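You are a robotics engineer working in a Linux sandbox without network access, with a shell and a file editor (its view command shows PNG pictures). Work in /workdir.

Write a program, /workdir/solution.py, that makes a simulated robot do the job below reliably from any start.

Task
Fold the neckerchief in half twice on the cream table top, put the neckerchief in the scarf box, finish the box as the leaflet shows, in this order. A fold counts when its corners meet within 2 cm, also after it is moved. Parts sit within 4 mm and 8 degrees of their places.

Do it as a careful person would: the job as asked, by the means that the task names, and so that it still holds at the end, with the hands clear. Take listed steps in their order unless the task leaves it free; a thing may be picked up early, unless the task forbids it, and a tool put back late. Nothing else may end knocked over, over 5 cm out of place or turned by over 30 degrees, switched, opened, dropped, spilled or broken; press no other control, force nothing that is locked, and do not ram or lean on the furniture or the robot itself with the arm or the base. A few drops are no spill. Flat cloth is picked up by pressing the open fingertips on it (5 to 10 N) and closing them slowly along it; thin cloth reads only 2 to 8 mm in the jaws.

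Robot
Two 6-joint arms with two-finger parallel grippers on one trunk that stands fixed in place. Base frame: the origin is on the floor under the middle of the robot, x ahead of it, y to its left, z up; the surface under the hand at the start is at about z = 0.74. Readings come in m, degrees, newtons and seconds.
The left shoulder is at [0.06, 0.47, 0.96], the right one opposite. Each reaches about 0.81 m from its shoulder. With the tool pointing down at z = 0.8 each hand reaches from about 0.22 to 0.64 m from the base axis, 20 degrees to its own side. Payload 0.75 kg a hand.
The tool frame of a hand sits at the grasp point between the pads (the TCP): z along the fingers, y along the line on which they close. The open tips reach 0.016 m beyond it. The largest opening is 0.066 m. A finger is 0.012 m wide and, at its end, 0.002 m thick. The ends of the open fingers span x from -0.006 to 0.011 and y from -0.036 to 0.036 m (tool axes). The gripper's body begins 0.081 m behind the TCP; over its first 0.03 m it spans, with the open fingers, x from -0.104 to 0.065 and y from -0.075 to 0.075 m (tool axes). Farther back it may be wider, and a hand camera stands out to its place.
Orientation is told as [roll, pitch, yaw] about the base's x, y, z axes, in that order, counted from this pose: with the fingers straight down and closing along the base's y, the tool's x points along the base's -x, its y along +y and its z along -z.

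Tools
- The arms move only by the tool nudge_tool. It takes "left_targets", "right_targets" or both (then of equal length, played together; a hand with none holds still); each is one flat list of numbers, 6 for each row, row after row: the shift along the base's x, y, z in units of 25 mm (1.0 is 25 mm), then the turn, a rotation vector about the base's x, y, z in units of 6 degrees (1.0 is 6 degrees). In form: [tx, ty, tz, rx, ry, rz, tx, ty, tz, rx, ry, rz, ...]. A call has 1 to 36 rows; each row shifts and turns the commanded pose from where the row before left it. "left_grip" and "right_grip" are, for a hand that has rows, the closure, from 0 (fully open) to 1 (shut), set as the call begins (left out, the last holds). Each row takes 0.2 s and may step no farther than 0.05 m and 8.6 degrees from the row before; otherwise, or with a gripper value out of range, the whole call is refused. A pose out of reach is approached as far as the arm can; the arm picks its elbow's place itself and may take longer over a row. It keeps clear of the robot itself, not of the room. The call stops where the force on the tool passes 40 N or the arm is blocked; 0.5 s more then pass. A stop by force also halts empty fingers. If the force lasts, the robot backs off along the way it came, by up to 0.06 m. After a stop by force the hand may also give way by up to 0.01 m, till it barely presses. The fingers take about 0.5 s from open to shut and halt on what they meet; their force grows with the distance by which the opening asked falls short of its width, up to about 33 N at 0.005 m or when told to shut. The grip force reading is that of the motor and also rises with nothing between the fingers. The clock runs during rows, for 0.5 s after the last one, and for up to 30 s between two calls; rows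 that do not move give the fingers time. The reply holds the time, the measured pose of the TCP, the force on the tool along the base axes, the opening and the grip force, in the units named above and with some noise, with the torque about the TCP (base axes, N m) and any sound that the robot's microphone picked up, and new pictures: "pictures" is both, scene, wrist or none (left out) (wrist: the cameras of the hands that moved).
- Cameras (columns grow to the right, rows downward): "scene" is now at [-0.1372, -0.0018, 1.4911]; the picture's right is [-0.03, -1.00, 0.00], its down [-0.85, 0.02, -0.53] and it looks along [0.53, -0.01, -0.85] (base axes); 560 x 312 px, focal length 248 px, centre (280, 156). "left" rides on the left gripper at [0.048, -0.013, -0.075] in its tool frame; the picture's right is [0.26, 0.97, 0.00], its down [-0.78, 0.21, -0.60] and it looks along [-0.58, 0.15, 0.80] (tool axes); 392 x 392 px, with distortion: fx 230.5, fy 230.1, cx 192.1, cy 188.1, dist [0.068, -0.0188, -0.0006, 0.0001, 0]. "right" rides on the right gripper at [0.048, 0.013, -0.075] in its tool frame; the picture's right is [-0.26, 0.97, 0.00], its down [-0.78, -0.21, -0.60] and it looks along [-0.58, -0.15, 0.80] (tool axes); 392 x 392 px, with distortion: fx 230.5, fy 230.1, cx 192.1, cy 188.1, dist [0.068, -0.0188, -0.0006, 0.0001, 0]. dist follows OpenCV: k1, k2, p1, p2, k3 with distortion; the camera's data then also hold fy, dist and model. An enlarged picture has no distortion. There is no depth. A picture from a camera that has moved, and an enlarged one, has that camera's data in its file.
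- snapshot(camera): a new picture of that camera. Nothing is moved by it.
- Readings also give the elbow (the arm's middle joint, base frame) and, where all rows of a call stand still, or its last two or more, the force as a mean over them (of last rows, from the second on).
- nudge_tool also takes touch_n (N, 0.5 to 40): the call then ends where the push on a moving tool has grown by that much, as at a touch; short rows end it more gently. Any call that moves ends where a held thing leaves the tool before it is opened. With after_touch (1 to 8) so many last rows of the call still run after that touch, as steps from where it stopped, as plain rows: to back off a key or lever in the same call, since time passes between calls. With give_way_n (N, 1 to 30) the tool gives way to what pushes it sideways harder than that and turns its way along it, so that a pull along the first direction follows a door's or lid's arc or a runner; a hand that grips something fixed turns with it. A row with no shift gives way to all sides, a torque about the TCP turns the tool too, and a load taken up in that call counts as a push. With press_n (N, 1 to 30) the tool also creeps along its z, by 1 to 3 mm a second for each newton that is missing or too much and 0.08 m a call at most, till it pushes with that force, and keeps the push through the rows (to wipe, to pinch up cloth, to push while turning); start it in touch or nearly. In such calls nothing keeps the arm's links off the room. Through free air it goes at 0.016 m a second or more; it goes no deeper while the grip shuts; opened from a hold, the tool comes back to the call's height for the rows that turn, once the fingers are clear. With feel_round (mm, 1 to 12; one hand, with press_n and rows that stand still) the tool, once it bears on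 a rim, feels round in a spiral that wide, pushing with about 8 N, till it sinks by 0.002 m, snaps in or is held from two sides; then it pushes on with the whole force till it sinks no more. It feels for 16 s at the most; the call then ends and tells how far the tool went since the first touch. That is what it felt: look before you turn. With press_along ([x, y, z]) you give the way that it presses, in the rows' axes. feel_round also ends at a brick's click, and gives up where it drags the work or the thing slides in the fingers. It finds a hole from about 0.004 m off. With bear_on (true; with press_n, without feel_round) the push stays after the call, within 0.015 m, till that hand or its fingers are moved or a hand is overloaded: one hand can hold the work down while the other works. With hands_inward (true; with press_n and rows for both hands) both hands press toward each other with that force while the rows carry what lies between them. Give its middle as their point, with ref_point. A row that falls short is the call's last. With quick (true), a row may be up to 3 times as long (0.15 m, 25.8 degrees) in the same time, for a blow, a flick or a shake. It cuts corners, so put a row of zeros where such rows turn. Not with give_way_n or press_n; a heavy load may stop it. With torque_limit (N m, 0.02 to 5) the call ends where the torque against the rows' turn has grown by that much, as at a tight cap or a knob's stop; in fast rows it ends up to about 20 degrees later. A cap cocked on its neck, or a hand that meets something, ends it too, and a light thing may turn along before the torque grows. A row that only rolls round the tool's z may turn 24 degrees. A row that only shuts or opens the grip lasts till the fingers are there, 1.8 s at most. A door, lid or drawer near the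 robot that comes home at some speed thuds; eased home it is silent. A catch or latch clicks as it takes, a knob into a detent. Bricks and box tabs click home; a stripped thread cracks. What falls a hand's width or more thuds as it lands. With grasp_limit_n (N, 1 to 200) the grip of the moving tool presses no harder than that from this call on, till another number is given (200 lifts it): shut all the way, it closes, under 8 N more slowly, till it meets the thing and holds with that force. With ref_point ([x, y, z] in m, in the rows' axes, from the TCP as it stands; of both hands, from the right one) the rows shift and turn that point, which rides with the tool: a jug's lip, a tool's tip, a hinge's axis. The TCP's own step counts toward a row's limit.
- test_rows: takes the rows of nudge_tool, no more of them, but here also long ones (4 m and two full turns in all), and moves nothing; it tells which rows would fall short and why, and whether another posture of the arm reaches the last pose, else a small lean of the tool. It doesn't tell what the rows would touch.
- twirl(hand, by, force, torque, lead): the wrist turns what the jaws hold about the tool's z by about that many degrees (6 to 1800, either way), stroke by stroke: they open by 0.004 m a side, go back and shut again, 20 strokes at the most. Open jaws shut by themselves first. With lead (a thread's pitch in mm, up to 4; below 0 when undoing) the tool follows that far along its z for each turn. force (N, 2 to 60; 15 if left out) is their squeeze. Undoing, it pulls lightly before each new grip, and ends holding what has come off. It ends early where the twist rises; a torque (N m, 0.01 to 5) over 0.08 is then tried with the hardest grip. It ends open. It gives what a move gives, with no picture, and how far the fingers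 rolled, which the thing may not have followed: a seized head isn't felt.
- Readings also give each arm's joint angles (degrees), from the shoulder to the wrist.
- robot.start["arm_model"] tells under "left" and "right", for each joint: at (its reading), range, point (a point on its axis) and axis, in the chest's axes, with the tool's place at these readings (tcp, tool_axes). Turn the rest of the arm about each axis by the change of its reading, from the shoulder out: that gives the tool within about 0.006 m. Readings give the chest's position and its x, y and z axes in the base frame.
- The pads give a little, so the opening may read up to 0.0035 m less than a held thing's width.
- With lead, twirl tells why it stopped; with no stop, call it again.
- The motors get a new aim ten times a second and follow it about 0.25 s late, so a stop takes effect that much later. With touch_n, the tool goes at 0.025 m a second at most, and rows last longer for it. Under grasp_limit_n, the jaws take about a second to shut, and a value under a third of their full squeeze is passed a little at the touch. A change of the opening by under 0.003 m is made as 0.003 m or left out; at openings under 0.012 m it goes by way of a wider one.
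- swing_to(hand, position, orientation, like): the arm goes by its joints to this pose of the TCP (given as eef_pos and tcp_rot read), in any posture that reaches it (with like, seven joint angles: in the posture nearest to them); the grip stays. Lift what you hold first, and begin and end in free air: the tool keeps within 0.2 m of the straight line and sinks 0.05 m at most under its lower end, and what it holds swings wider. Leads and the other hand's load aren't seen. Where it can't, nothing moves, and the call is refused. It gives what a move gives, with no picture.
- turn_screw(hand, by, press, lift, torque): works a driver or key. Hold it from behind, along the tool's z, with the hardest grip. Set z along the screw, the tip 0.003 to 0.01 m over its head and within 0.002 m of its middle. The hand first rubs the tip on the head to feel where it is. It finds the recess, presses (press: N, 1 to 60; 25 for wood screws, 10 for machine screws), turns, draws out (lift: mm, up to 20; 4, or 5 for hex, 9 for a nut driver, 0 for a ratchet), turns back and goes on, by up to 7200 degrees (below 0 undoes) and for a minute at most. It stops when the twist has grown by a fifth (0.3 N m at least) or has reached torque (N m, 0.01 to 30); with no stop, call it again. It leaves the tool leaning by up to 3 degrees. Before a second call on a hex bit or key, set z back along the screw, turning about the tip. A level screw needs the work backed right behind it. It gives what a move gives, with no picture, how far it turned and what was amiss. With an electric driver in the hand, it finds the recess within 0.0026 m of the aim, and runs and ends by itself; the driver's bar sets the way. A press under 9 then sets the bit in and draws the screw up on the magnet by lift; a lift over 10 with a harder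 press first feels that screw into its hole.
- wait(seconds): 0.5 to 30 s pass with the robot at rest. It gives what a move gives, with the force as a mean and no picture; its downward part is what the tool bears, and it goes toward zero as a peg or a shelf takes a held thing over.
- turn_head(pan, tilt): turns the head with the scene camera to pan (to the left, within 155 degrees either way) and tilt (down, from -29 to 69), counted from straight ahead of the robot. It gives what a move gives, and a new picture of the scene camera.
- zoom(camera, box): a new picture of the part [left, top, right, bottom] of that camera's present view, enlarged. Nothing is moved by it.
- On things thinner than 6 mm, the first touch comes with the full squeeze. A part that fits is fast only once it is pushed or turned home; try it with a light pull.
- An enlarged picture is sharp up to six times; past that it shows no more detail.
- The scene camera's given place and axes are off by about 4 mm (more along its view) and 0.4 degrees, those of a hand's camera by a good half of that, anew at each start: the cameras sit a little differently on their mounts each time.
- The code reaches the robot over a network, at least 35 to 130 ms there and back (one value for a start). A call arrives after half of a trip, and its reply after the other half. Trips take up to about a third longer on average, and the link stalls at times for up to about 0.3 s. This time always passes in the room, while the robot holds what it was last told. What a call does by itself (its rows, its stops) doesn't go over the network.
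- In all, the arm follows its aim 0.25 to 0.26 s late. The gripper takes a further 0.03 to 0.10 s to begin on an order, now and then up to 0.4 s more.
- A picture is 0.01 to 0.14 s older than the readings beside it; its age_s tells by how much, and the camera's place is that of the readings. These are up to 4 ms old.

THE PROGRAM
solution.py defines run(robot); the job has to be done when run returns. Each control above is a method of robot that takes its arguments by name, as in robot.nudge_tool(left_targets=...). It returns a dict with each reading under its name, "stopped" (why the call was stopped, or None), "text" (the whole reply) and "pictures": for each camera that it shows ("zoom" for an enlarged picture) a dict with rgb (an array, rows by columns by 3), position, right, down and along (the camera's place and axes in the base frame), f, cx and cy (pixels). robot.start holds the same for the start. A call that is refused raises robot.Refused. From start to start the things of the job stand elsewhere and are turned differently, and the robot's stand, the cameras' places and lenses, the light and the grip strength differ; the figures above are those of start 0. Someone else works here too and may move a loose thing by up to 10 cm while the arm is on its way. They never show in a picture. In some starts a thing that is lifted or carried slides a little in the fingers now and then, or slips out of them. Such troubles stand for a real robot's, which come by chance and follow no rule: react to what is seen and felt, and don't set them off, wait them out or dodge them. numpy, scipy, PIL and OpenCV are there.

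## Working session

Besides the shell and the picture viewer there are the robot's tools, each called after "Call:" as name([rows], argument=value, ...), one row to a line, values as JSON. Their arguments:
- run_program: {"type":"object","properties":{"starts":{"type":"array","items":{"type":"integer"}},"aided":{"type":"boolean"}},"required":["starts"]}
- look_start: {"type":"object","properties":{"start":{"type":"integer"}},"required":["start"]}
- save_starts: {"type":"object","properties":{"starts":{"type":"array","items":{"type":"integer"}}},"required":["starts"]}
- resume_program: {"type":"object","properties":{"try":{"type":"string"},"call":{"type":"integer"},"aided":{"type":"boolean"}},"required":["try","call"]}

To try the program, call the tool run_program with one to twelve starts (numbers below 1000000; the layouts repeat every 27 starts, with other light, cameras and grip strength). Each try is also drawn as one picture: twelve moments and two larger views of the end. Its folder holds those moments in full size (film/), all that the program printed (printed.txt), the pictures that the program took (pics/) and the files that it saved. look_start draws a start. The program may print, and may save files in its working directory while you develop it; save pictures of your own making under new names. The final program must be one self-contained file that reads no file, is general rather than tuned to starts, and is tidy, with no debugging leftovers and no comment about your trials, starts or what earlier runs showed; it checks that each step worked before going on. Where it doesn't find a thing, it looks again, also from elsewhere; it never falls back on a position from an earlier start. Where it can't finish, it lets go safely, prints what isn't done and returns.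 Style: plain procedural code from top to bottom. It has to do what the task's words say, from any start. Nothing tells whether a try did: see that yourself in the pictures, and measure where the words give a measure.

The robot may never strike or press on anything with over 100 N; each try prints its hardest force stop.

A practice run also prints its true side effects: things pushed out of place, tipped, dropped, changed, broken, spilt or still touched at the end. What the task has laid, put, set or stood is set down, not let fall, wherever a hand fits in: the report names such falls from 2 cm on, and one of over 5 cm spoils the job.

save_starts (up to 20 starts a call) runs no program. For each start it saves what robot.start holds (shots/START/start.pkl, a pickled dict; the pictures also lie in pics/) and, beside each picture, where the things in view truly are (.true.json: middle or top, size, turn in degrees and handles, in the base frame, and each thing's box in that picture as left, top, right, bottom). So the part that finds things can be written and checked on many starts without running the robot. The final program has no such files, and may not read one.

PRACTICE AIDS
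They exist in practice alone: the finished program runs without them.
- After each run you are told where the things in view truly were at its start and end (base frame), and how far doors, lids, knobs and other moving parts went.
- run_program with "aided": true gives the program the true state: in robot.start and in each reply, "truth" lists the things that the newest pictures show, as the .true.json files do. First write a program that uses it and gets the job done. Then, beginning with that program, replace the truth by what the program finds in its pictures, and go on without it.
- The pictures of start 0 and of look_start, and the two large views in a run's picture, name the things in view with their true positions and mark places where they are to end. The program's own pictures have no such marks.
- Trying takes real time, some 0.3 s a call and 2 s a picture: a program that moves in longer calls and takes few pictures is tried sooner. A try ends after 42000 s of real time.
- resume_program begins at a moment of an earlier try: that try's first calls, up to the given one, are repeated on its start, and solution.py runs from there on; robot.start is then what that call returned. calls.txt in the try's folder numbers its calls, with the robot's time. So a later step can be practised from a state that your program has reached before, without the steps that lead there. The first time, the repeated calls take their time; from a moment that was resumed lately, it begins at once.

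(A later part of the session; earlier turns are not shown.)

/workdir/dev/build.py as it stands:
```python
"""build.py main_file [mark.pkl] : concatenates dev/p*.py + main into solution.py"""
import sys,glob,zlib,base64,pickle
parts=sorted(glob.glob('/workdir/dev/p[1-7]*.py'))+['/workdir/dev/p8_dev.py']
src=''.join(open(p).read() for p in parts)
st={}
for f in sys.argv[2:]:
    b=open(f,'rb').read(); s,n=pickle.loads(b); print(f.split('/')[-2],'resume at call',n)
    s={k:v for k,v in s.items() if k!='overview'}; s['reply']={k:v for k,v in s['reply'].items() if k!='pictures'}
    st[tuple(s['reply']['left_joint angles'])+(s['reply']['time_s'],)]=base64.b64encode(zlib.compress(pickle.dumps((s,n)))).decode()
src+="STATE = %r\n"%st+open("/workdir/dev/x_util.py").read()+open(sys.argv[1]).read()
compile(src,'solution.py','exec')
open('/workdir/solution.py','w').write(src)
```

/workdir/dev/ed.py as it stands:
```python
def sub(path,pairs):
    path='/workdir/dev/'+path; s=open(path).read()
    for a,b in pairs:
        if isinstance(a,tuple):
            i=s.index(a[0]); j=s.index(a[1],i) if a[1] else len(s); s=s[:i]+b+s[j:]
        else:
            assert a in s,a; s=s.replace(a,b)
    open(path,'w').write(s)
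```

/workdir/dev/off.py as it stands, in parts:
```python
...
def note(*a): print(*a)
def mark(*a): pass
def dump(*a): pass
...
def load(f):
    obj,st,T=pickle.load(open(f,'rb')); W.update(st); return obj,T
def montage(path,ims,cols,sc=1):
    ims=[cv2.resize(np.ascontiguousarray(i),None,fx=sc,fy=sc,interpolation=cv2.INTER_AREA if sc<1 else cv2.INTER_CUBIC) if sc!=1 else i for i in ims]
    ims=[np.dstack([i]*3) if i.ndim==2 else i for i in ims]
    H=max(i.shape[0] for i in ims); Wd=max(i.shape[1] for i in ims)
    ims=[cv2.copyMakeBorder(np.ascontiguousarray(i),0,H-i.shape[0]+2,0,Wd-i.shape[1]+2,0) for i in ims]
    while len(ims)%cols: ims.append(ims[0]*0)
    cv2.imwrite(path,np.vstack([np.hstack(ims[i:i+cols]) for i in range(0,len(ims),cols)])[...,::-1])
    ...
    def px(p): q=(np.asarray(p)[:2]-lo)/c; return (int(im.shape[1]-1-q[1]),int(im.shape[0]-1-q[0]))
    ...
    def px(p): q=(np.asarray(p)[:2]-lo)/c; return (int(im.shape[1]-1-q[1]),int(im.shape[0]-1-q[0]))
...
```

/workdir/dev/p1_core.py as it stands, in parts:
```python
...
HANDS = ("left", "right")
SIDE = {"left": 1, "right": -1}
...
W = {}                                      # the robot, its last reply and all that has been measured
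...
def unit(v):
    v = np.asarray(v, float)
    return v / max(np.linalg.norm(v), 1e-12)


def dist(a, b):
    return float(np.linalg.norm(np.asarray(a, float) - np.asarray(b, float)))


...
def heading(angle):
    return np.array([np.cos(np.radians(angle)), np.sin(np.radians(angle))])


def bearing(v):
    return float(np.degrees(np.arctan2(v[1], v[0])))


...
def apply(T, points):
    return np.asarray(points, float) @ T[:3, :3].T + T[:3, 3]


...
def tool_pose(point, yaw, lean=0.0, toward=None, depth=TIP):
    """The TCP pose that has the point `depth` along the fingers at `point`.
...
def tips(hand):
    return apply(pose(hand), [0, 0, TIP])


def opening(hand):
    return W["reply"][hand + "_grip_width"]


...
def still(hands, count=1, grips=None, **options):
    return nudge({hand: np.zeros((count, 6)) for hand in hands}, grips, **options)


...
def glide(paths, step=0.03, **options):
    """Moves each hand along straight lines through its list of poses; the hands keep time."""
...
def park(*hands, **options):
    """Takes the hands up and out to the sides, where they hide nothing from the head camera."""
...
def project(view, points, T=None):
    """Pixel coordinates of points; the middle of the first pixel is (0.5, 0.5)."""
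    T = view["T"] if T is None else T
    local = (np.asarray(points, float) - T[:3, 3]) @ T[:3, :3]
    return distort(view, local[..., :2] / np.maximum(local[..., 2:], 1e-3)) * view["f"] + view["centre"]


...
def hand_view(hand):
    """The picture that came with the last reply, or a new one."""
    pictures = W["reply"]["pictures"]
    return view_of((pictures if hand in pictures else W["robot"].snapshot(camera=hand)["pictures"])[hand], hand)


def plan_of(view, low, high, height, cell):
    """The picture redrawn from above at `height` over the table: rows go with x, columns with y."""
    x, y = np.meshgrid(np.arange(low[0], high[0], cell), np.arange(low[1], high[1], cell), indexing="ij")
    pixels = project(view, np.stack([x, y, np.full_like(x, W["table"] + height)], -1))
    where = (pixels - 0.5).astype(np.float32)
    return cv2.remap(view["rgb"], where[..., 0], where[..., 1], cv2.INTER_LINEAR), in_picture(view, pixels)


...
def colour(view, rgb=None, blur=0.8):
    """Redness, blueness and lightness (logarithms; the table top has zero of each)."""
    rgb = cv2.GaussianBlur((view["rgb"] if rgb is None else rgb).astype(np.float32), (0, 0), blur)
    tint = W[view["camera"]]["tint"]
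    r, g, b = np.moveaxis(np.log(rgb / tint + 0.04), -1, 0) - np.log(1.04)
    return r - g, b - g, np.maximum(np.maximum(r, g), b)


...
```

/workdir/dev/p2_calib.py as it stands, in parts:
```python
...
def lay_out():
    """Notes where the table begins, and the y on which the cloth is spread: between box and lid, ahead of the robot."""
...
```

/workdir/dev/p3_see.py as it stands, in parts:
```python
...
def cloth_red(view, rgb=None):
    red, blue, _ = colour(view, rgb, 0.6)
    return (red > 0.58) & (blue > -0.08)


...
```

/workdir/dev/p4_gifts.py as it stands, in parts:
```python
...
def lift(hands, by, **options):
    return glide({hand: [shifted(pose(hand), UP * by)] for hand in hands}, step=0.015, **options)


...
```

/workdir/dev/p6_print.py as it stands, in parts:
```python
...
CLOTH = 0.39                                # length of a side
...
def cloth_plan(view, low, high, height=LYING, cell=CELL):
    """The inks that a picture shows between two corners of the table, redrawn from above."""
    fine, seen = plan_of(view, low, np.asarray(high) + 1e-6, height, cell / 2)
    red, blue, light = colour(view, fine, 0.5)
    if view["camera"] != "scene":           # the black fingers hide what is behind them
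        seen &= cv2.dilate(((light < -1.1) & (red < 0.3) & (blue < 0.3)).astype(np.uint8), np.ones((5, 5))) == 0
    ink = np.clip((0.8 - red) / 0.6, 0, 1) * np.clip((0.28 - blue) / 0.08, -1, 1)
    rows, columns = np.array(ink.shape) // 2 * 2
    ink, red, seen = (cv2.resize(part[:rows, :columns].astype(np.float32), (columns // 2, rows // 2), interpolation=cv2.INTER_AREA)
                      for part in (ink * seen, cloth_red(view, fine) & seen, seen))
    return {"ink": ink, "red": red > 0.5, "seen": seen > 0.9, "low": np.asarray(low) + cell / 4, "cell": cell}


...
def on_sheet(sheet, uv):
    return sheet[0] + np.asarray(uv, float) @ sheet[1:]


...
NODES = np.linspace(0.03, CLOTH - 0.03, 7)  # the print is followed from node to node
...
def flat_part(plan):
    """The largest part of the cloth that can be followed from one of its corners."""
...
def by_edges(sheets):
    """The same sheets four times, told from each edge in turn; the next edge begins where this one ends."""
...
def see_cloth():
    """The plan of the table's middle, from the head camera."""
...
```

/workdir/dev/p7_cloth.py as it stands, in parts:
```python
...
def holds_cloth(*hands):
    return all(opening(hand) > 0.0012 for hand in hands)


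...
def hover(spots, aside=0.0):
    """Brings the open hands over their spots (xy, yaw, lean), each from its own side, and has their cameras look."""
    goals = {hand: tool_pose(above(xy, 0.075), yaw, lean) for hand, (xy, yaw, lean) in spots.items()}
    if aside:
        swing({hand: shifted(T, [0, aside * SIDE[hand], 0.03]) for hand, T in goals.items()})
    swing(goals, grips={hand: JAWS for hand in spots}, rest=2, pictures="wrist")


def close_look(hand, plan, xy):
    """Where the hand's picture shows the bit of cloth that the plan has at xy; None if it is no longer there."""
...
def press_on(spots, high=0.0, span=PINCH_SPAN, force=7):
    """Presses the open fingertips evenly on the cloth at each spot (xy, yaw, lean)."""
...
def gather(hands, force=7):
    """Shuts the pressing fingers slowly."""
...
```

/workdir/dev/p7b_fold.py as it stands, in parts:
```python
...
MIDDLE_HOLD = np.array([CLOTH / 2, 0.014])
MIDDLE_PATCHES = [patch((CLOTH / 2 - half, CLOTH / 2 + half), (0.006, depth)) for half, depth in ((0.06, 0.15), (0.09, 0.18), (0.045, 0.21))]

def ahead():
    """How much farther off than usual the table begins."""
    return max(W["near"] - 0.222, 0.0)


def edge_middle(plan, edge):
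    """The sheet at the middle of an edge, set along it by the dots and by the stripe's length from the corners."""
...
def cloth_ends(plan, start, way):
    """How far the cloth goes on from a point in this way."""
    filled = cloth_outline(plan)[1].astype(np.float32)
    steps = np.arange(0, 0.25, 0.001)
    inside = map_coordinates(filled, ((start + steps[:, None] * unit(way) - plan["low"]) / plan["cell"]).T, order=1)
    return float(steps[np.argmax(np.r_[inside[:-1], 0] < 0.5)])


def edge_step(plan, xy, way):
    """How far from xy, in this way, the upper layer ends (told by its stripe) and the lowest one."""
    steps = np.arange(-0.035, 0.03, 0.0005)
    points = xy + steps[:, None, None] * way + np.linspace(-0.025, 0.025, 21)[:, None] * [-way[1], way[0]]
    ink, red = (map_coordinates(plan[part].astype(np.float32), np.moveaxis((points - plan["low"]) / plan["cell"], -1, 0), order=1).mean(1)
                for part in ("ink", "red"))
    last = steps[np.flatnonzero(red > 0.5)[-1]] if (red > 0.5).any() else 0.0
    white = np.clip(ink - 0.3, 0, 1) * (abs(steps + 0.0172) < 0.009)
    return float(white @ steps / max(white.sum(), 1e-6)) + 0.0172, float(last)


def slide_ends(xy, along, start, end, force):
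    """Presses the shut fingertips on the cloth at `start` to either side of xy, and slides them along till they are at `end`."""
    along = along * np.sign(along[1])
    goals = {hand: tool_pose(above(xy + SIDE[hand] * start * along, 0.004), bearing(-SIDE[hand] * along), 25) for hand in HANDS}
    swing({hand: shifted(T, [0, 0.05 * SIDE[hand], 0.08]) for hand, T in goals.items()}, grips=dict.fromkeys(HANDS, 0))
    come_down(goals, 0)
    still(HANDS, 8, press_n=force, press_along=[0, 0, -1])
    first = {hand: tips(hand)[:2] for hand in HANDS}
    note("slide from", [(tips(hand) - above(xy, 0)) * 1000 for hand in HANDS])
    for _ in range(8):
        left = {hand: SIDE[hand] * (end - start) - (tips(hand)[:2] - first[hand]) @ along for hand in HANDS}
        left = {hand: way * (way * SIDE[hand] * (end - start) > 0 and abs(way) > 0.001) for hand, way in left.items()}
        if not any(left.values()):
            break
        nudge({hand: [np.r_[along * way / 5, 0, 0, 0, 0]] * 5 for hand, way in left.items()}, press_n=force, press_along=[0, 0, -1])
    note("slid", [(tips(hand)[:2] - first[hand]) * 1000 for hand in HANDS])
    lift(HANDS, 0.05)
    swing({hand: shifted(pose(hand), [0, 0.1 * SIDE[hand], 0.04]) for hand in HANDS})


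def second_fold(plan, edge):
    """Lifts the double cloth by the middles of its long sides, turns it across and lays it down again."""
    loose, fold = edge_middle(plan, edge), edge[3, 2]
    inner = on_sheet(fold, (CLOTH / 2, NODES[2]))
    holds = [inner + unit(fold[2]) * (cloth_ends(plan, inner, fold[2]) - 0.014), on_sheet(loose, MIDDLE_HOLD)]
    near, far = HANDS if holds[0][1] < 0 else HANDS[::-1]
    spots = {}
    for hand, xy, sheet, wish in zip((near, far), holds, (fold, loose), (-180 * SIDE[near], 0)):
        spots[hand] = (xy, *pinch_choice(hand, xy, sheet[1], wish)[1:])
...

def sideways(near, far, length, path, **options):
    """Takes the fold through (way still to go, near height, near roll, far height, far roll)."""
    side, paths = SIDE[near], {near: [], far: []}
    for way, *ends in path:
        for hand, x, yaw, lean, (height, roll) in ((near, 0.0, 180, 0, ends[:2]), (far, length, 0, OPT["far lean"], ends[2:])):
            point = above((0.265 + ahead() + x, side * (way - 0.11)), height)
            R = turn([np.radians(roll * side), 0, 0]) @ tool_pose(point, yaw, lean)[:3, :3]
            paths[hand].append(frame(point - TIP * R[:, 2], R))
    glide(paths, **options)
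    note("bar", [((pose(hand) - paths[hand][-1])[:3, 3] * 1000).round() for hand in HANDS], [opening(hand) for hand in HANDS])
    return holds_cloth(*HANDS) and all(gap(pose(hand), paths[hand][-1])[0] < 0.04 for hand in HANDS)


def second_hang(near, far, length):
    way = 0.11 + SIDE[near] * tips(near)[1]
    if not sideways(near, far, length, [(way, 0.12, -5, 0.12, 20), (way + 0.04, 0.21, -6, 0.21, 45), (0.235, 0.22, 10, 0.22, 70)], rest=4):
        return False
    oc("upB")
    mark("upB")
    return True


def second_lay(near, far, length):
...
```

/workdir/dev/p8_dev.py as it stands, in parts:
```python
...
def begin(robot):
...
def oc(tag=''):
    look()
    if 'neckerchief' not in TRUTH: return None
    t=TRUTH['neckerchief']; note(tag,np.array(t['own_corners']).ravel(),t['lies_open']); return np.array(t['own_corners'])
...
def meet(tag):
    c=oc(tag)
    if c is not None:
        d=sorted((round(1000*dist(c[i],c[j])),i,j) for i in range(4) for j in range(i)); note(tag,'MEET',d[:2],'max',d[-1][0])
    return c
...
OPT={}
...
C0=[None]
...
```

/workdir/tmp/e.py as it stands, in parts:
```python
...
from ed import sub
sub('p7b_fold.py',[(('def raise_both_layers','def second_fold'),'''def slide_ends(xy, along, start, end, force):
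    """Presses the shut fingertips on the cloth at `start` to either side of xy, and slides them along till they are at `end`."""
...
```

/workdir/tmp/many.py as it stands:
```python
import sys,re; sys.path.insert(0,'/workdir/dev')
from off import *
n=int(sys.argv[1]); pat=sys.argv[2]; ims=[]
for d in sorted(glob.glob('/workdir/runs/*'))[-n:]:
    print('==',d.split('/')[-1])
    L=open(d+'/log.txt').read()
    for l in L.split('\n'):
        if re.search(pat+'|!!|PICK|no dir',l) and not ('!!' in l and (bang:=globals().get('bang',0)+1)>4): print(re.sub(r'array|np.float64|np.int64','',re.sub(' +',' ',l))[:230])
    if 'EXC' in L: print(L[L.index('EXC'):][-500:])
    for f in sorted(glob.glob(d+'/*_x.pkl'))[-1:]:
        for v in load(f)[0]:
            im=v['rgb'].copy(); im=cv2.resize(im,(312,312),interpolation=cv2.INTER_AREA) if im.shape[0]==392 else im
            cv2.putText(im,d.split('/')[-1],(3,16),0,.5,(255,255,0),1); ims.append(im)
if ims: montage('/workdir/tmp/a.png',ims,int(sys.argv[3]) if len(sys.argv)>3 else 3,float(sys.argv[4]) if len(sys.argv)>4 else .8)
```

Call:
resume_program(try="086_start19", call=178, aided=true)

```text
start 19: the program ran to its end; ended at 342 s after 19 calls; force stops 0; side effects: none; picture: runs/089_start19/film.png
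truly, at the start (base frame, m): neckerchief middle [0.389, -0.093, 0.758], its own corners [[0.377, -0.002, 0.741], [0.346, -0.112, 0.741], [0.334, -0.251, 0.741], [0.467, -0.023, 0.741]], 25% lying open; cream table top top [0.56, -0.05, 0.74], turned -90.0 degrees; scarf box top [0.359, -0.435, 0.744], turned -90.0 degrees; scarf box lid middle [0.416, 0.382, 0.766], turned -80.0 degrees; scent bottle middle [0.715, 0.47, 0.756], turned -85.0 degrees; cedar block middle [0.382, 0.162, 0.755], turned -165.0 degrees; ring case middle [0.647, 0.144, 0.755], turned 137.0 degrees; guest soap middle [0.582, -0.187, 0.754], turned -100.0 degrees; lip balm middle [0.594, -0.357, 0.754], turned -74.0 degrees; scarf box middle [0.39, -0.435, 0.76], turned -90.0 degrees
truly, at the end (base frame, m): neckerchief middle [0.457, -0.044, 0.745], its own corners [[0.538, 0.149, 0.744], [0.523, 0.15, 0.742], [0.528, -0.238, 0.741], [0.544, -0.235, 0.742]], 42% lying open; cream table top top [0.56, -0.05, 0.74], turned -90.0 degrees; scarf box top [0.359, -0.435, 0.744], turned -90.0 degrees; scarf box lid middle [0.416, 0.382, 0.766], turned -80.0 degrees; scent bottle middle [0.715, 0.47, 0.756], turned -85.0 degrees; cedar block middle [0.305, 0.549, 0.755], turned -90.0 degrees; ring case middle [0.622, 0.473, 0.755], turned -180.0 degrees; guest soap middle [0.601, -0.411, 0.754], turned -90.0 degrees; lip balm middle [0.596, -0.464, 0.754], turned -91.0 degrees; scarf box middle [0.39, -0.435, 0.76], turned -90.0 degrees
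```

```bash
cd /workdir; python3 tmp/many.py 2 'STAG|step|MARK' 2 1
```

```text
== 088_start19
322 #180 PICK 108 v1
325 #182 STAG hang [-26. 0. -19.] [-11. 6. -18.]
327 #184 STAG laid [ 4. 1. -1.] [12. 7. 1.]
329 #186 STAG dragged [ 5. 2. -1.] [12. 7. 0.]
338 #191 STAG free [ 5. 1. -1.] [12. 7. 0.]
338 #191 MARK fold1 191
338 #193 steps [([-1. , 3.5]), ([-0.5, 7. ]), ([0.1, 7.5]), ([0.2, 6.5]), ([-1.9, 4. ])] [ 0.451 -0.049] [ 0.265 -0.044]
== 089_start19
322 #180 PICK 109 v2
326 #182 STAG hang [-26. -1. -19.] [ -5. 4. -19.]
327 #184 STAG touch [14. -2. -1.] [15. 4. 0.]
329 #186 STAG drag [14. -1. 1.] [16. 4. 0.]
329 #187 !! nudge_tool None ["right hand out of reach, approached as far as the arm can: row 3 (row 3: the arm would meet the robot's body; short by 0.01 m and 6.0 degrees)"]
330 #188 STAG laid [14. -1. 2.] [16. 4. 1.]
330 #189 !! nudge_tool None ["right hand out of reach, approached as far as the arm can: row 1 (row 1: the arm would meet the robot's body; short by 0.01 m and 6.0 degrees)"]
331 #190 STAG dragged [13. -2. 2.] [16. 3. 1.]
333 #192 !! nudge_tool None ["right hand out of reach, approached as far as the arm can: row 1 (row 1: the arm would meet the robot's body; short by 0.009 m and 0.0 degrees)"]
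342 #195 STAG free [15. -1. 2.] [16. 3. 1.]
342 #195 MARK fold1 195
EXC Traceback (most recent call last): | File "solution.py", line 2019, in run | try: f(V) | File "solution.py", line 2051, in run | if 'MOCK' not in globals(): read_fold() | File "solution.py", line 2026, in read_fold | edge=[e for e in by_edges(flat_part(plan)) if (3,0) in e and (3,2) in e][0]; sh=edge_middle(plan,edge); fold=edge[3,2] | IndexError: list index out of range | 
```

```bash
cd /workdir
python3 - <<'E'
import sys; sys.path.insert(0,'dev')
from off import *
ims=[]
for r in ('085','087'):
    V,_=load(glob.glob(f'runs/{r}*/*_x.pkl')[0]); v=V[2]; T=v['tool']; w=v['opening']/2
    im=cv2.resize(v['rgb'],None,fx=3,fy=3,interpolation=cv2.INTER_CUBIC)
    for s in (1,-1):
        for p,c in (((.006,s*w,.016),(0,255,0)),((-.006,s*w,.016),(0,255,255)),((.011,s*w,.0),(255,0,255))):
            P=apply(T,p); px=project(v,P)*3; cv2.circle(im,tuple(px.astype(int)),4,c,1); print(r,p,(P-[0,0,.74])*1000)
    ims.append(im[250:700,250:950])
montage('tmp/a.png',ims,2)
E
```

```text
085 (0.006, 0.02255, 0.016) [441.202 -27.881   4.351]
085 (-0.006, 0.02255, 0.016) [452.022 -27.889   9.54 ]
085 (0.011, 0.02255, 0.0) [429.775 -27.952  16.615]
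085 (0.006, -0.02255, 0.016) [441.265 -72.98    4.146]
085 (-0.006, -0.02255, 0.016) [452.085 -72.989   9.335]
085 (0.011, -0.02255, 0.0) [429.837 -73.052  16.411]
087 (0.006, 0.02245, 0.016) [441.553 -21.058   5.1  ]
087 (-0.006, 0.02245, 0.016) [452.291 -21.427  10.442]
087 (0.011, 0.02245, 0.0) [429.955 -20.791  17.2  ]
087 (0.006, -0.02245, 0.016) [440.175 -65.936   4.772]
087 (-0.006, -0.02245, 0.016) [450.914 -66.305  10.114]
087 (0.011, -0.02245, 0.0) [428.577 -65.668  16.872]
```

View /workdir/tmp/a.png

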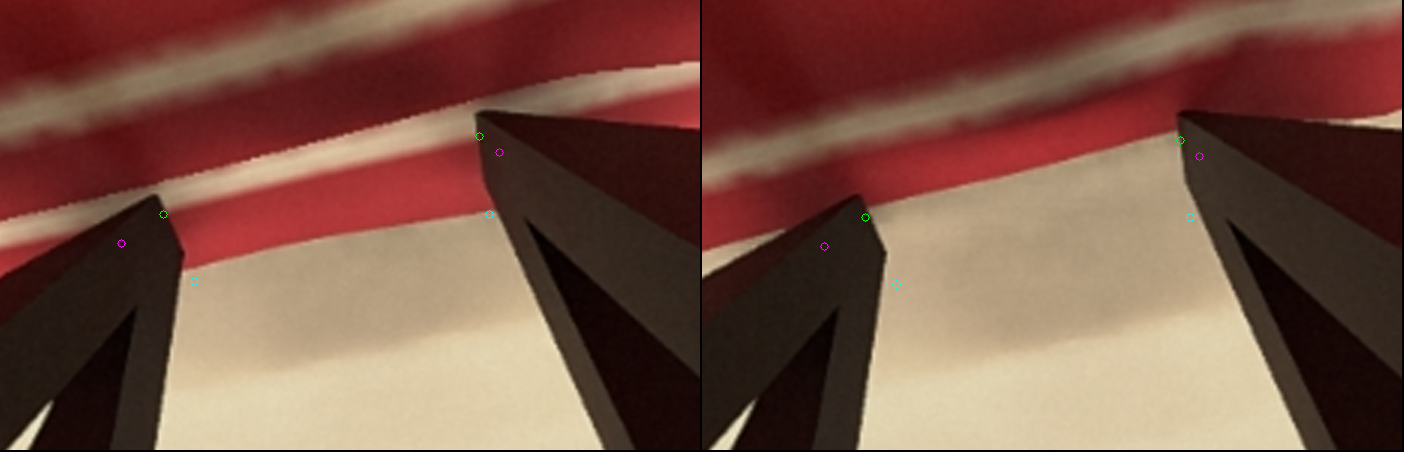

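```bash
cd /workdir
python3 - <<'E'
import sys; sys.path.insert(0,'/workdir/dev')
from ed import sub
sub('p7b_fold.py',[(("def edge_step(","def sideways("),'''def edge_step(plan, xy, way):
    """How far from xy, in this way, the upper layer ends (told by its stripe), the lowest one, and the fingers begin."""
    steps = np.arange(-0.035, 0.03, 0.0005)
    points = xy + steps[:, None, None] * way + np.linspace(-0.03, 0.03, 61)[:, None] * [-way[1], way[0]]
    ink, red, seen = (map_coordinates(plan[part].astype(np.float32), np.moveaxis((points - plan["low"]) / plan["cell"], -1, 0), order=1)
                      for part in ("ink", "red", "seen"))
    white = np.clip(ink[:, 18:-18].mean(1) - 0.3, 0, 1) * (abs(steps + 0.0172) < 0.009)
    last = steps[red[:, 18:-18].mean(1) > 0.5].max(initial=steps[0])
    fingers = [steps[side.min(1) < 0.5].min(initial=steps[-1]) + 0.001 for side in np.array_split(seen, 2, 1)]
    return float(white @ steps / max(white.sum(), 1e-6)) + 0.0172, float(last), float(np.mean(fingers))


def pinch_step(hand, plan, xy, out):
    """Pinches both layers at their open edge, at xy. On two free layers the fingers would take only the upper one.

    So the leaning tips stand on the strip by which the lower layer juts out, and the ridge lifts the upper one into the pads.
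    """
    yaw = bearing(out)
    hover({hand: (xy, yaw, STEP_LEAN)})
    xy = close_look(hand, plan, xy)
    if xy is None:
        return False
    aim = xy + out * 0.009
    for _ in range(4):
        press_on({hand: (aim, yaw, STEP_LEAN)}, 0.005)
        view = hand_view(hand)
        top, low, fingers = edge_step(cloth_plan(view, xy - 0.06, xy + 0.06, cell=0.001), xy, out)
        miss = fingers - min((top + low) / 2 - 0.001, top + 0.003)
        dump("step", (view, xy, out))
        note("step", np.array([top, low, fingers, miss]) * 1000)
        if abs(miss) < 0.0018:
            gather([hand])
            glide({hand: [tool_pose(tips(hand) + np.r_[-0.006 * out, 0.012], yaw, 15, -90 * SIDE[hand])]}, step=0.01, rest=1)
            return holds_cloth(hand)
        aim = aim - out * np.clip(miss, -0.008, 0.008)
    return False


'''),("MIDDLE_PATCHES =","STEP_LEAN = 30\nMIDDLE_PATCHES =")])
E
cat > dev/m_x.py <<'E'
OPT.update(layB=[(.235,.185,15,.18,90),(.155,.165,10,.16,90),(.08,.125,0,.11,85),(.04,.08,-6,.075,72),(.018,.05,-10,.045,60),(.006,.03,-12,.03,52),(0,.016,-12,.02,46)])
OPT['far lean']=0
def xy_drawn(tag):
    c=oc()
    if c is not None: note('DRAWN',tag,((c-C0[0])[:,:2]*1000).round().ravel())
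def read_fold():
    plan=see_cloth()
    if 'MOCK' in globals():
        globals().update(close_look=lambda h,p,xy:xy,edge_step=lambda *a:(0,.008,.003)); return plan,np.array([.451,-.049]),np.array([0,1.]),np.array([.265,-.045])
    edge=[e for e in by_edges(flat_part(plan)) if (3,0) in e and (3,2) in e][0]; sh=edge_middle(plan,edge); fold=edge[3,2]
    al=unit(sh[1])*np.sign(sh[1][1]); rim=on_sheet(sh,(CLOTH/2,0)); inner=on_sheet(fold,(CLOTH/2,NODES[2])); spine=inner+unit(fold[2])*cloth_ends(plan,inner,fold[2])
    return plan,rim,al,spine
@guarded
def run(V):
    lay_out(); park(*HANDS); near,far='left','right'
    plan,rim,al,spine=read_fold(); C0[0]=oc(); yaw=bearing(al)-90; out=heading(yaw)
    ok=pinch_step(far,plan,rim,out); V.append(hand_view(far)); xy_drawn('far')
    if ok:
        spot=(spine+out*.011,yaw-180,5); hover({near:spot},.1); press_on({near:spot},.002); gather([near]); lift(HANDS,.03); note('lifted',[opening(h) for h in HANDS]); xy_drawn('lifted')
        length=dist(tips(near)[:2],tips(far)[:2]); note('length',length)
        ok=second_hang(near,far,length); V.append(hand_view(far))
        note('ok',ok and second_lay(near,far,length))
    if opening(far)<.01: still(HANDS,3,dict.fromkeys(HANDS,.04))
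    park(*HANDS); meet('fold2'); V.append(see_cloth()['view']); mark('fold2')
E
python3 dev/build.py dev/m_x.py runs/088_start19/mark_fold1.pkl; python3 dev/mock.py runs/088_start19/mark_fold1.pkl;  python3 - <<'E'
import sys; sys.path.insert(0,'dev')
from off import *
for r,xy in (('085',(.4353,-.05)),('087',(.4415,-.046))):
    V,_=load(glob.glob(f'runs/{r}*/*_x.pkl')[0]); v=V[2]; xy=np.array(xy)
    print(np.array(edge_step(cloth_plan(v,xy-.06,xy+.06,cell=.001),xy,np.array([1.,0])))*1000)
E
```

```text
088_start19 resume at call 191
ok
[  2.057  22.    -15.5  ]
[ 2.188 -0.5   -1.   ]
```

```bash
cd /workdir; python3 - <<'E'
import sys; sys.path.insert(0,'/workdir/dev')
from ed import sub
sub('p7b_fold.py',[("    fingers = [steps[side.min(1) < 0.5].min(initial=steps[-1]) + 0.001 for side in np.array_split(seen, 2, 1)]\n",
"""    dark = cv2.connectedComponents((seen < 0.5).astype(np.uint8))[1]
    dark = (dark > 0) & np.isin(dark, dark[-20:])
    fingers = [steps[side.any(1)].min(initial=steps[-1]) + 0.001 for side in np.array_split(dark, 2, 1)]
""")])
E
python3 dev/build.py dev/m_x.py runs/088_start19/mark_fold1.pkl; python3 dev/mock.py runs/088_start19/mark_fold1.pkl;  python3 - <<'E'
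import sys; sys.path.insert(0,'dev')
from off import *
for r,xy in (('085',(.4353,-.05)),('087',(.4415,-.046))):
    V,_=load(glob.glob(f'runs/{r}*/*_x.pkl')[0]); v=V[2]; xy=np.array(xy)
    print(np.array(edge_step(cloth_plan(v,xy-.06,xy+.06,cell=.001),xy,np.array([1.,0])))*1000)
E
```

```text
088_start19 resume at call 191
ok
[ 2.057 22.    10.5  ]
[ 2.188 -0.5   -1.   ]
```

```bash
cd /workdir; python3 - <<'E'
import sys; sys.path.insert(0,'dev')
from off import *
ims=[]
for r,xy in (('085',(.4353,-.05)),('087',(.4415,-.046))):
    V,_=load(glob.glob(f'runs/{r}*/*_x.pkl')[0]); v=V[2]; xy=np.array(xy)
    p=cloth_plan(v,xy-.04,xy+.04,cell=.001); im=plan_of(v,xy-.04,xy+.04,.002,.00025)[0]
    red,blue,light=colour(v,im,.5)
    ims+=[im,cv2.resize(p['seen'].astype(np.uint8)*255,(320,320),interpolation=0),np.clip((light+3)*85,0,255).astype(np.uint8)]
    print(light[200,:].round(1)[::12], red[200,::12].round(1))
montage('tmp/a.png',ims,6,.8)
E
```

```text
[-1.5 -1.6 -1.5 -1.5 -1.5 -1.5 -0.4 -0.3 -0.3 -0.2 -0.2 -0.2 -0.2 -0.2 -0.2 -0.2 -0.2 -0.2 -0.2 -0.3 -0.4 -1.2 -1.2 -1.5 -1.4 -1.4 -0.6] [0.9 0.8 0.5 0.3 0.3 0.3 1.  0.9 1.  0.9 0.9 0.9 1.  1.  0.9 0.9 1.  1.  1.  0.9 0.9 0.4 0.3 0.8 0.8 0.8 0.8]
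[-1.6 -1.6 -1.5 -1.5 -1.5 -1.5 -0.1 -0.1 -0.  -0.  -0.1 -0.1 -0.1 -0.1 -0.1 -0.1 -0.1 -0.1 -0.1 -0.1 -0.1 -0.1 -1.1 -1.1 -1.2 -1.5 -1.4] [ 0.2  0.1  0.1  0.1  0.1  0.1 -0.   0.  -0.   0.   0.   0.   0.  -0.  -0.  -0.   0.  -0.  -0.   0.  -0.  -0.   0.1  0.1  0.1  0.6  0.6]
```

View /workdir/tmp/a.png

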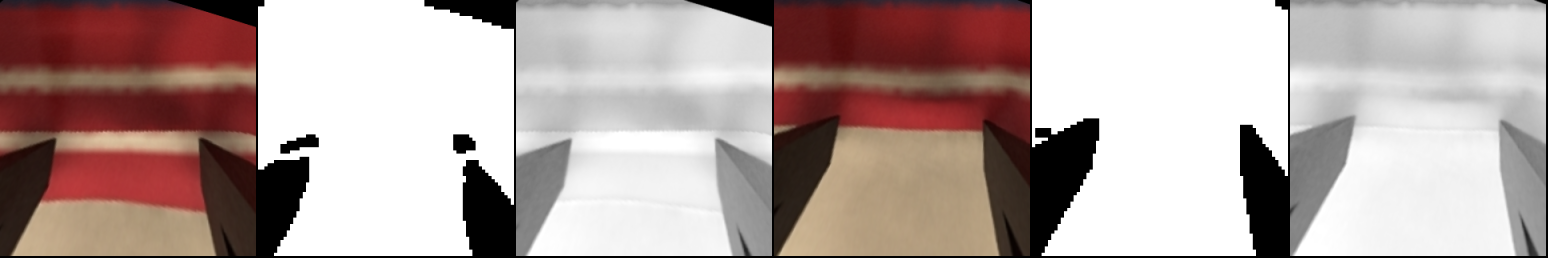

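```bash
cd /workdir; python3 - <<'E'
import sys; sys.path.insert(0,'/workdir/dev')
from ed import sub
sub('p6_print.py',[("    ink, red, seen = (cv2.resize(","    ink, red, seen, dark = (cv2.resize("),
("                      for part in (ink * seen, cloth_red(view, fine) & seen, seen))","                            for part in (ink * seen, cloth_red(view, fine) & seen, seen, light < -0.9))"),
('"seen": seen > 0.9, ','"seen": seen > 0.9, "dark": dark, ')])
sub('p7b_fold.py',[("ink, red, seen = (map","ink, red, dark = (map"),('("ink", "red", "seen"))','("ink", "red", "dark"))'),("(seen < 0.5).astype","(dark > 0.3).astype"),(".min(initial=steps[-1]) + 0.001 for",".min(initial=steps[-1]) for")])
E
python3 dev/build.py dev/m_x.py runs/088_start19/mark_fold1.pkl; python3 dev/mock.py runs/088_start19/mark_fold1.pkl;  python3 - <<'E'
import sys; sys.path.insert(0,'dev')
from off import *
for r,xy in (('085',(.4353,-.05)),('087',(.4415,-.046))):
    V,_=load(glob.glob(f'runs/{r}*/*_x.pkl')[0]); v=V[2]; xy=np.array(xy)
    print(np.array(edge_step(cloth_plan(v,xy-.06,xy+.06,cell=.001),xy,np.array([1.,0])))*1000)
E
```

```text
088_start19 resume at call 191
ok
[ 2.057 22.     3.   ]
[ 2.188 -0.5   -3.5  ]
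```

Call:
resume_program(try="088_start19", call=191, aided=true)

```text
start 19: the program ran to its end; ended at 430 s after 60 calls; force stops 0; side effects: none; picture: runs/090_start19/film.png
truly, at the start (base frame, m): neckerchief middle [0.389, -0.093, 0.758], its own corners [[0.377, -0.002, 0.741], [0.346, -0.112, 0.741], [0.334, -0.251, 0.741], [0.467, -0.023, 0.741]], 25% lying open; cream table top top [0.56, -0.05, 0.74], turned -90.0 degrees; scarf box top [0.359, -0.435, 0.744], turned -90.0 degrees; scarf box lid middle [0.416, 0.382, 0.766], turned -80.0 degrees; scent bottle middle [0.715, 0.47, 0.756], turned -85.0 degrees; cedar block middle [0.382, 0.162, 0.755], turned -165.0 degrees; ring case middle [0.647, 0.144, 0.755], turned 137.0 degrees; guest soap middle [0.582, -0.187, 0.754], turned -100.0 degrees; lip balm middle [0.594, -0.357, 0.754], turned -74.0 degrees; scarf box middle [0.39, -0.435, 0.76], turned -90.0 degrees
truly, at the end (base frame, m): neckerchief middle [0.408, -0.032, 0.747], its own corners [[0.516, 0.05, 0.742], [0.501, 0.061, 0.745], [0.482, 0.05, 0.741], [0.504, 0.046, 0.741]], 25% lying open; cream table top top [0.56, -0.05, 0.74], turned -90.0 degrees; scarf box top [0.359, -0.435, 0.744], turned -90.0 degrees; scarf box lid middle [0.416, 0.382, 0.766], turned -80.0 degrees; scent bottle middle [0.715, 0.47, 0.756], turned -85.0 degrees; cedar block middle [0.305, 0.549, 0.755], turned -90.0 degrees; ring case middle [0.622, 0.473, 0.755], turned -180.0 degrees; guest soap middle [0.601, -0.411, 0.754], turned -90.0 degrees; lip balm middle [0.596, -0.464, 0.754], turned -91.0 degrees; scarf box middle [0.39, -0.435, 0.76], turned -90.0 degrees
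```

```bash
cd /workdir; python3 tmp/many.py 1 'DRAWN|MEET|step|pressed|lifted \[0.00|pinched|length|hangB|MARK|fold2' 3 1
```

```text
== 090_start19
358 #205 pressed [([4.355, 2.71 , 6.955])]
358 #206 step [ 4.799 11. 5. -1.9 ]
367 #215 pressed [([4.636, 3.049, 7.232])]
367 #216 step [ 4.494 12. 7.75 0.503]
373 #217 pinched [('right', 0.0018)]
375 #220 DRAWN far [ 35. -27. 35. -27. 33. 28. 31. 29.]
392 #231 pressed [([ 3.286, -3.291, -0.018])]
402 #234 pinched [('left', 0.0032)]
403 #235 lifted [0.0032, 0.0018]
403 #236 DRAWN lifted [ 19. -29. 20. -30. -8. 23. -6. 23.]
403 #236 length 0.17474236554064035
407 #238 MARK upB 238
411 #242 hangB [0.497 0.135 0.743 0.482 0.152 0.741 0.464 0.111 0.741 0.483 0.129 0.741] 0.08
413 #244 laid2 MEET [(13, 3, 0), (16, 3, 1)] max 34
430 #250 fold2 [0.516 0.05 0.742 0.501 0.061 0.745 0.482 0.05 0.741 0.504 0.046 0.741] 0.25
430 #250 fold2 MEET [(13, 3, 0), (16, 3, 1)] max 34
430 #251 MARK fold2 251
```

View /workdir/tmp/a.png

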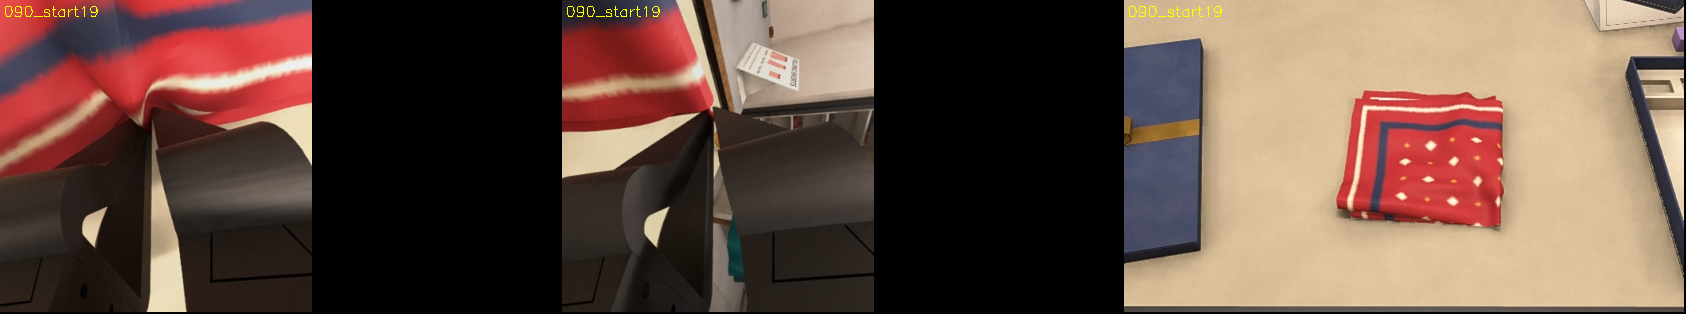

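```bash
cd /workdir; grep upB runs/090*/log.txt | head -1
python3 - <<'E'
import sys; sys.path.insert(0,'/workdir/dev')
from ed import sub
sub('p7b_fold.py',[("(near, 0.0, 180, 0, ends[:2])","(near, 0.0, 180, 6, ends[:2])"),("0.265 + ahead() + x","0.278 + ahead() + x"),
("[(way, 0.12, -5, 0.12, 20), (way + 0.04, 0.21, -6, 0.21, 45), (0.235, 0.22, 10, 0.22, 70)]","[(way, 0.12, -12, 0.12, 25), (way + 0.03, 0.22, -28, 0.22, 50), (0.235, 0.22, -50, 0.22, 85)]"),
("            gather([hand])\n","            W['far tips'] = tips(hand)\n            gather([hand])\n"),
("np.r_[-0.006 * out, 0.012], yaw, 15,","UP * 0.012, yaw, 20,")])
sub('m_x.py',[(("OPT.update(layB","OPT['far lean']"),"OPT.update(layB=[(.235,.195,-55,.195,95),(.155,.17,-55,.17,100),(.08,.13,-55,.13,95),(.038,.09,-50,.09,78),(.018,.055,-42,.055,60),(.006,.03,-34,.032,50),(0,.018,-28,.02,44)])\n"),
("        spot=(spine+out*.011,yaw-180,5); hover({near:spot},.1); press_on({near:spot},.002); gather([near]);","        hover({near:(spine+out*.011+al*.016,yaw-180,5)},.1); xy=close_look(near,plan,spine+out*.011); xy=spine+out*.011 if xy is None else xy\n        press_on({near:(xy+al*.018,yaw-180,5)},.002); length=(W['far tips']-tips(near))[:2]@out; gather([near]);"),
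("length=dist(tips(near)[:2],tips(far)[:2]); note('length',length)","note('length',length); W['length']=length"),
("V.append(hand_view(far))\n        note('ok'","V.append(hand_view(far)); V.append(hand_view(near))\n        note('ok'")])
E
python3 dev/build.py dev/m_x.py runs/088_start19/mark_fold1.pkl; python3 dev/mock.py runs/088_start19/mark_fold1.pkl
```

```text
407 #238 upB [0.503 0.151 0.792 0.487 0.169 0.792 0.481 0.122 0.779 0.499 0.116 0.791] 0.08
088_start19 resume at call 191
EXC view(near)) | File "solution.py", line 1892, in second_hang | if not sideways(near, far, length, [(way, 0.12, -12, 0.12, 25), (way + 0.03, 0.22, -28, 0.22, 50), (0.235, 0.22, -50, 0.22, 85)], rest=4): | File "solution.py", line 1885, in sideways | glide(paths, **options) | File "solution.py", line 266, in glide | raise Trouble(f"the {hand} arm cannot follow its path") | Trouble: the left arm cannot follow its path | 
```

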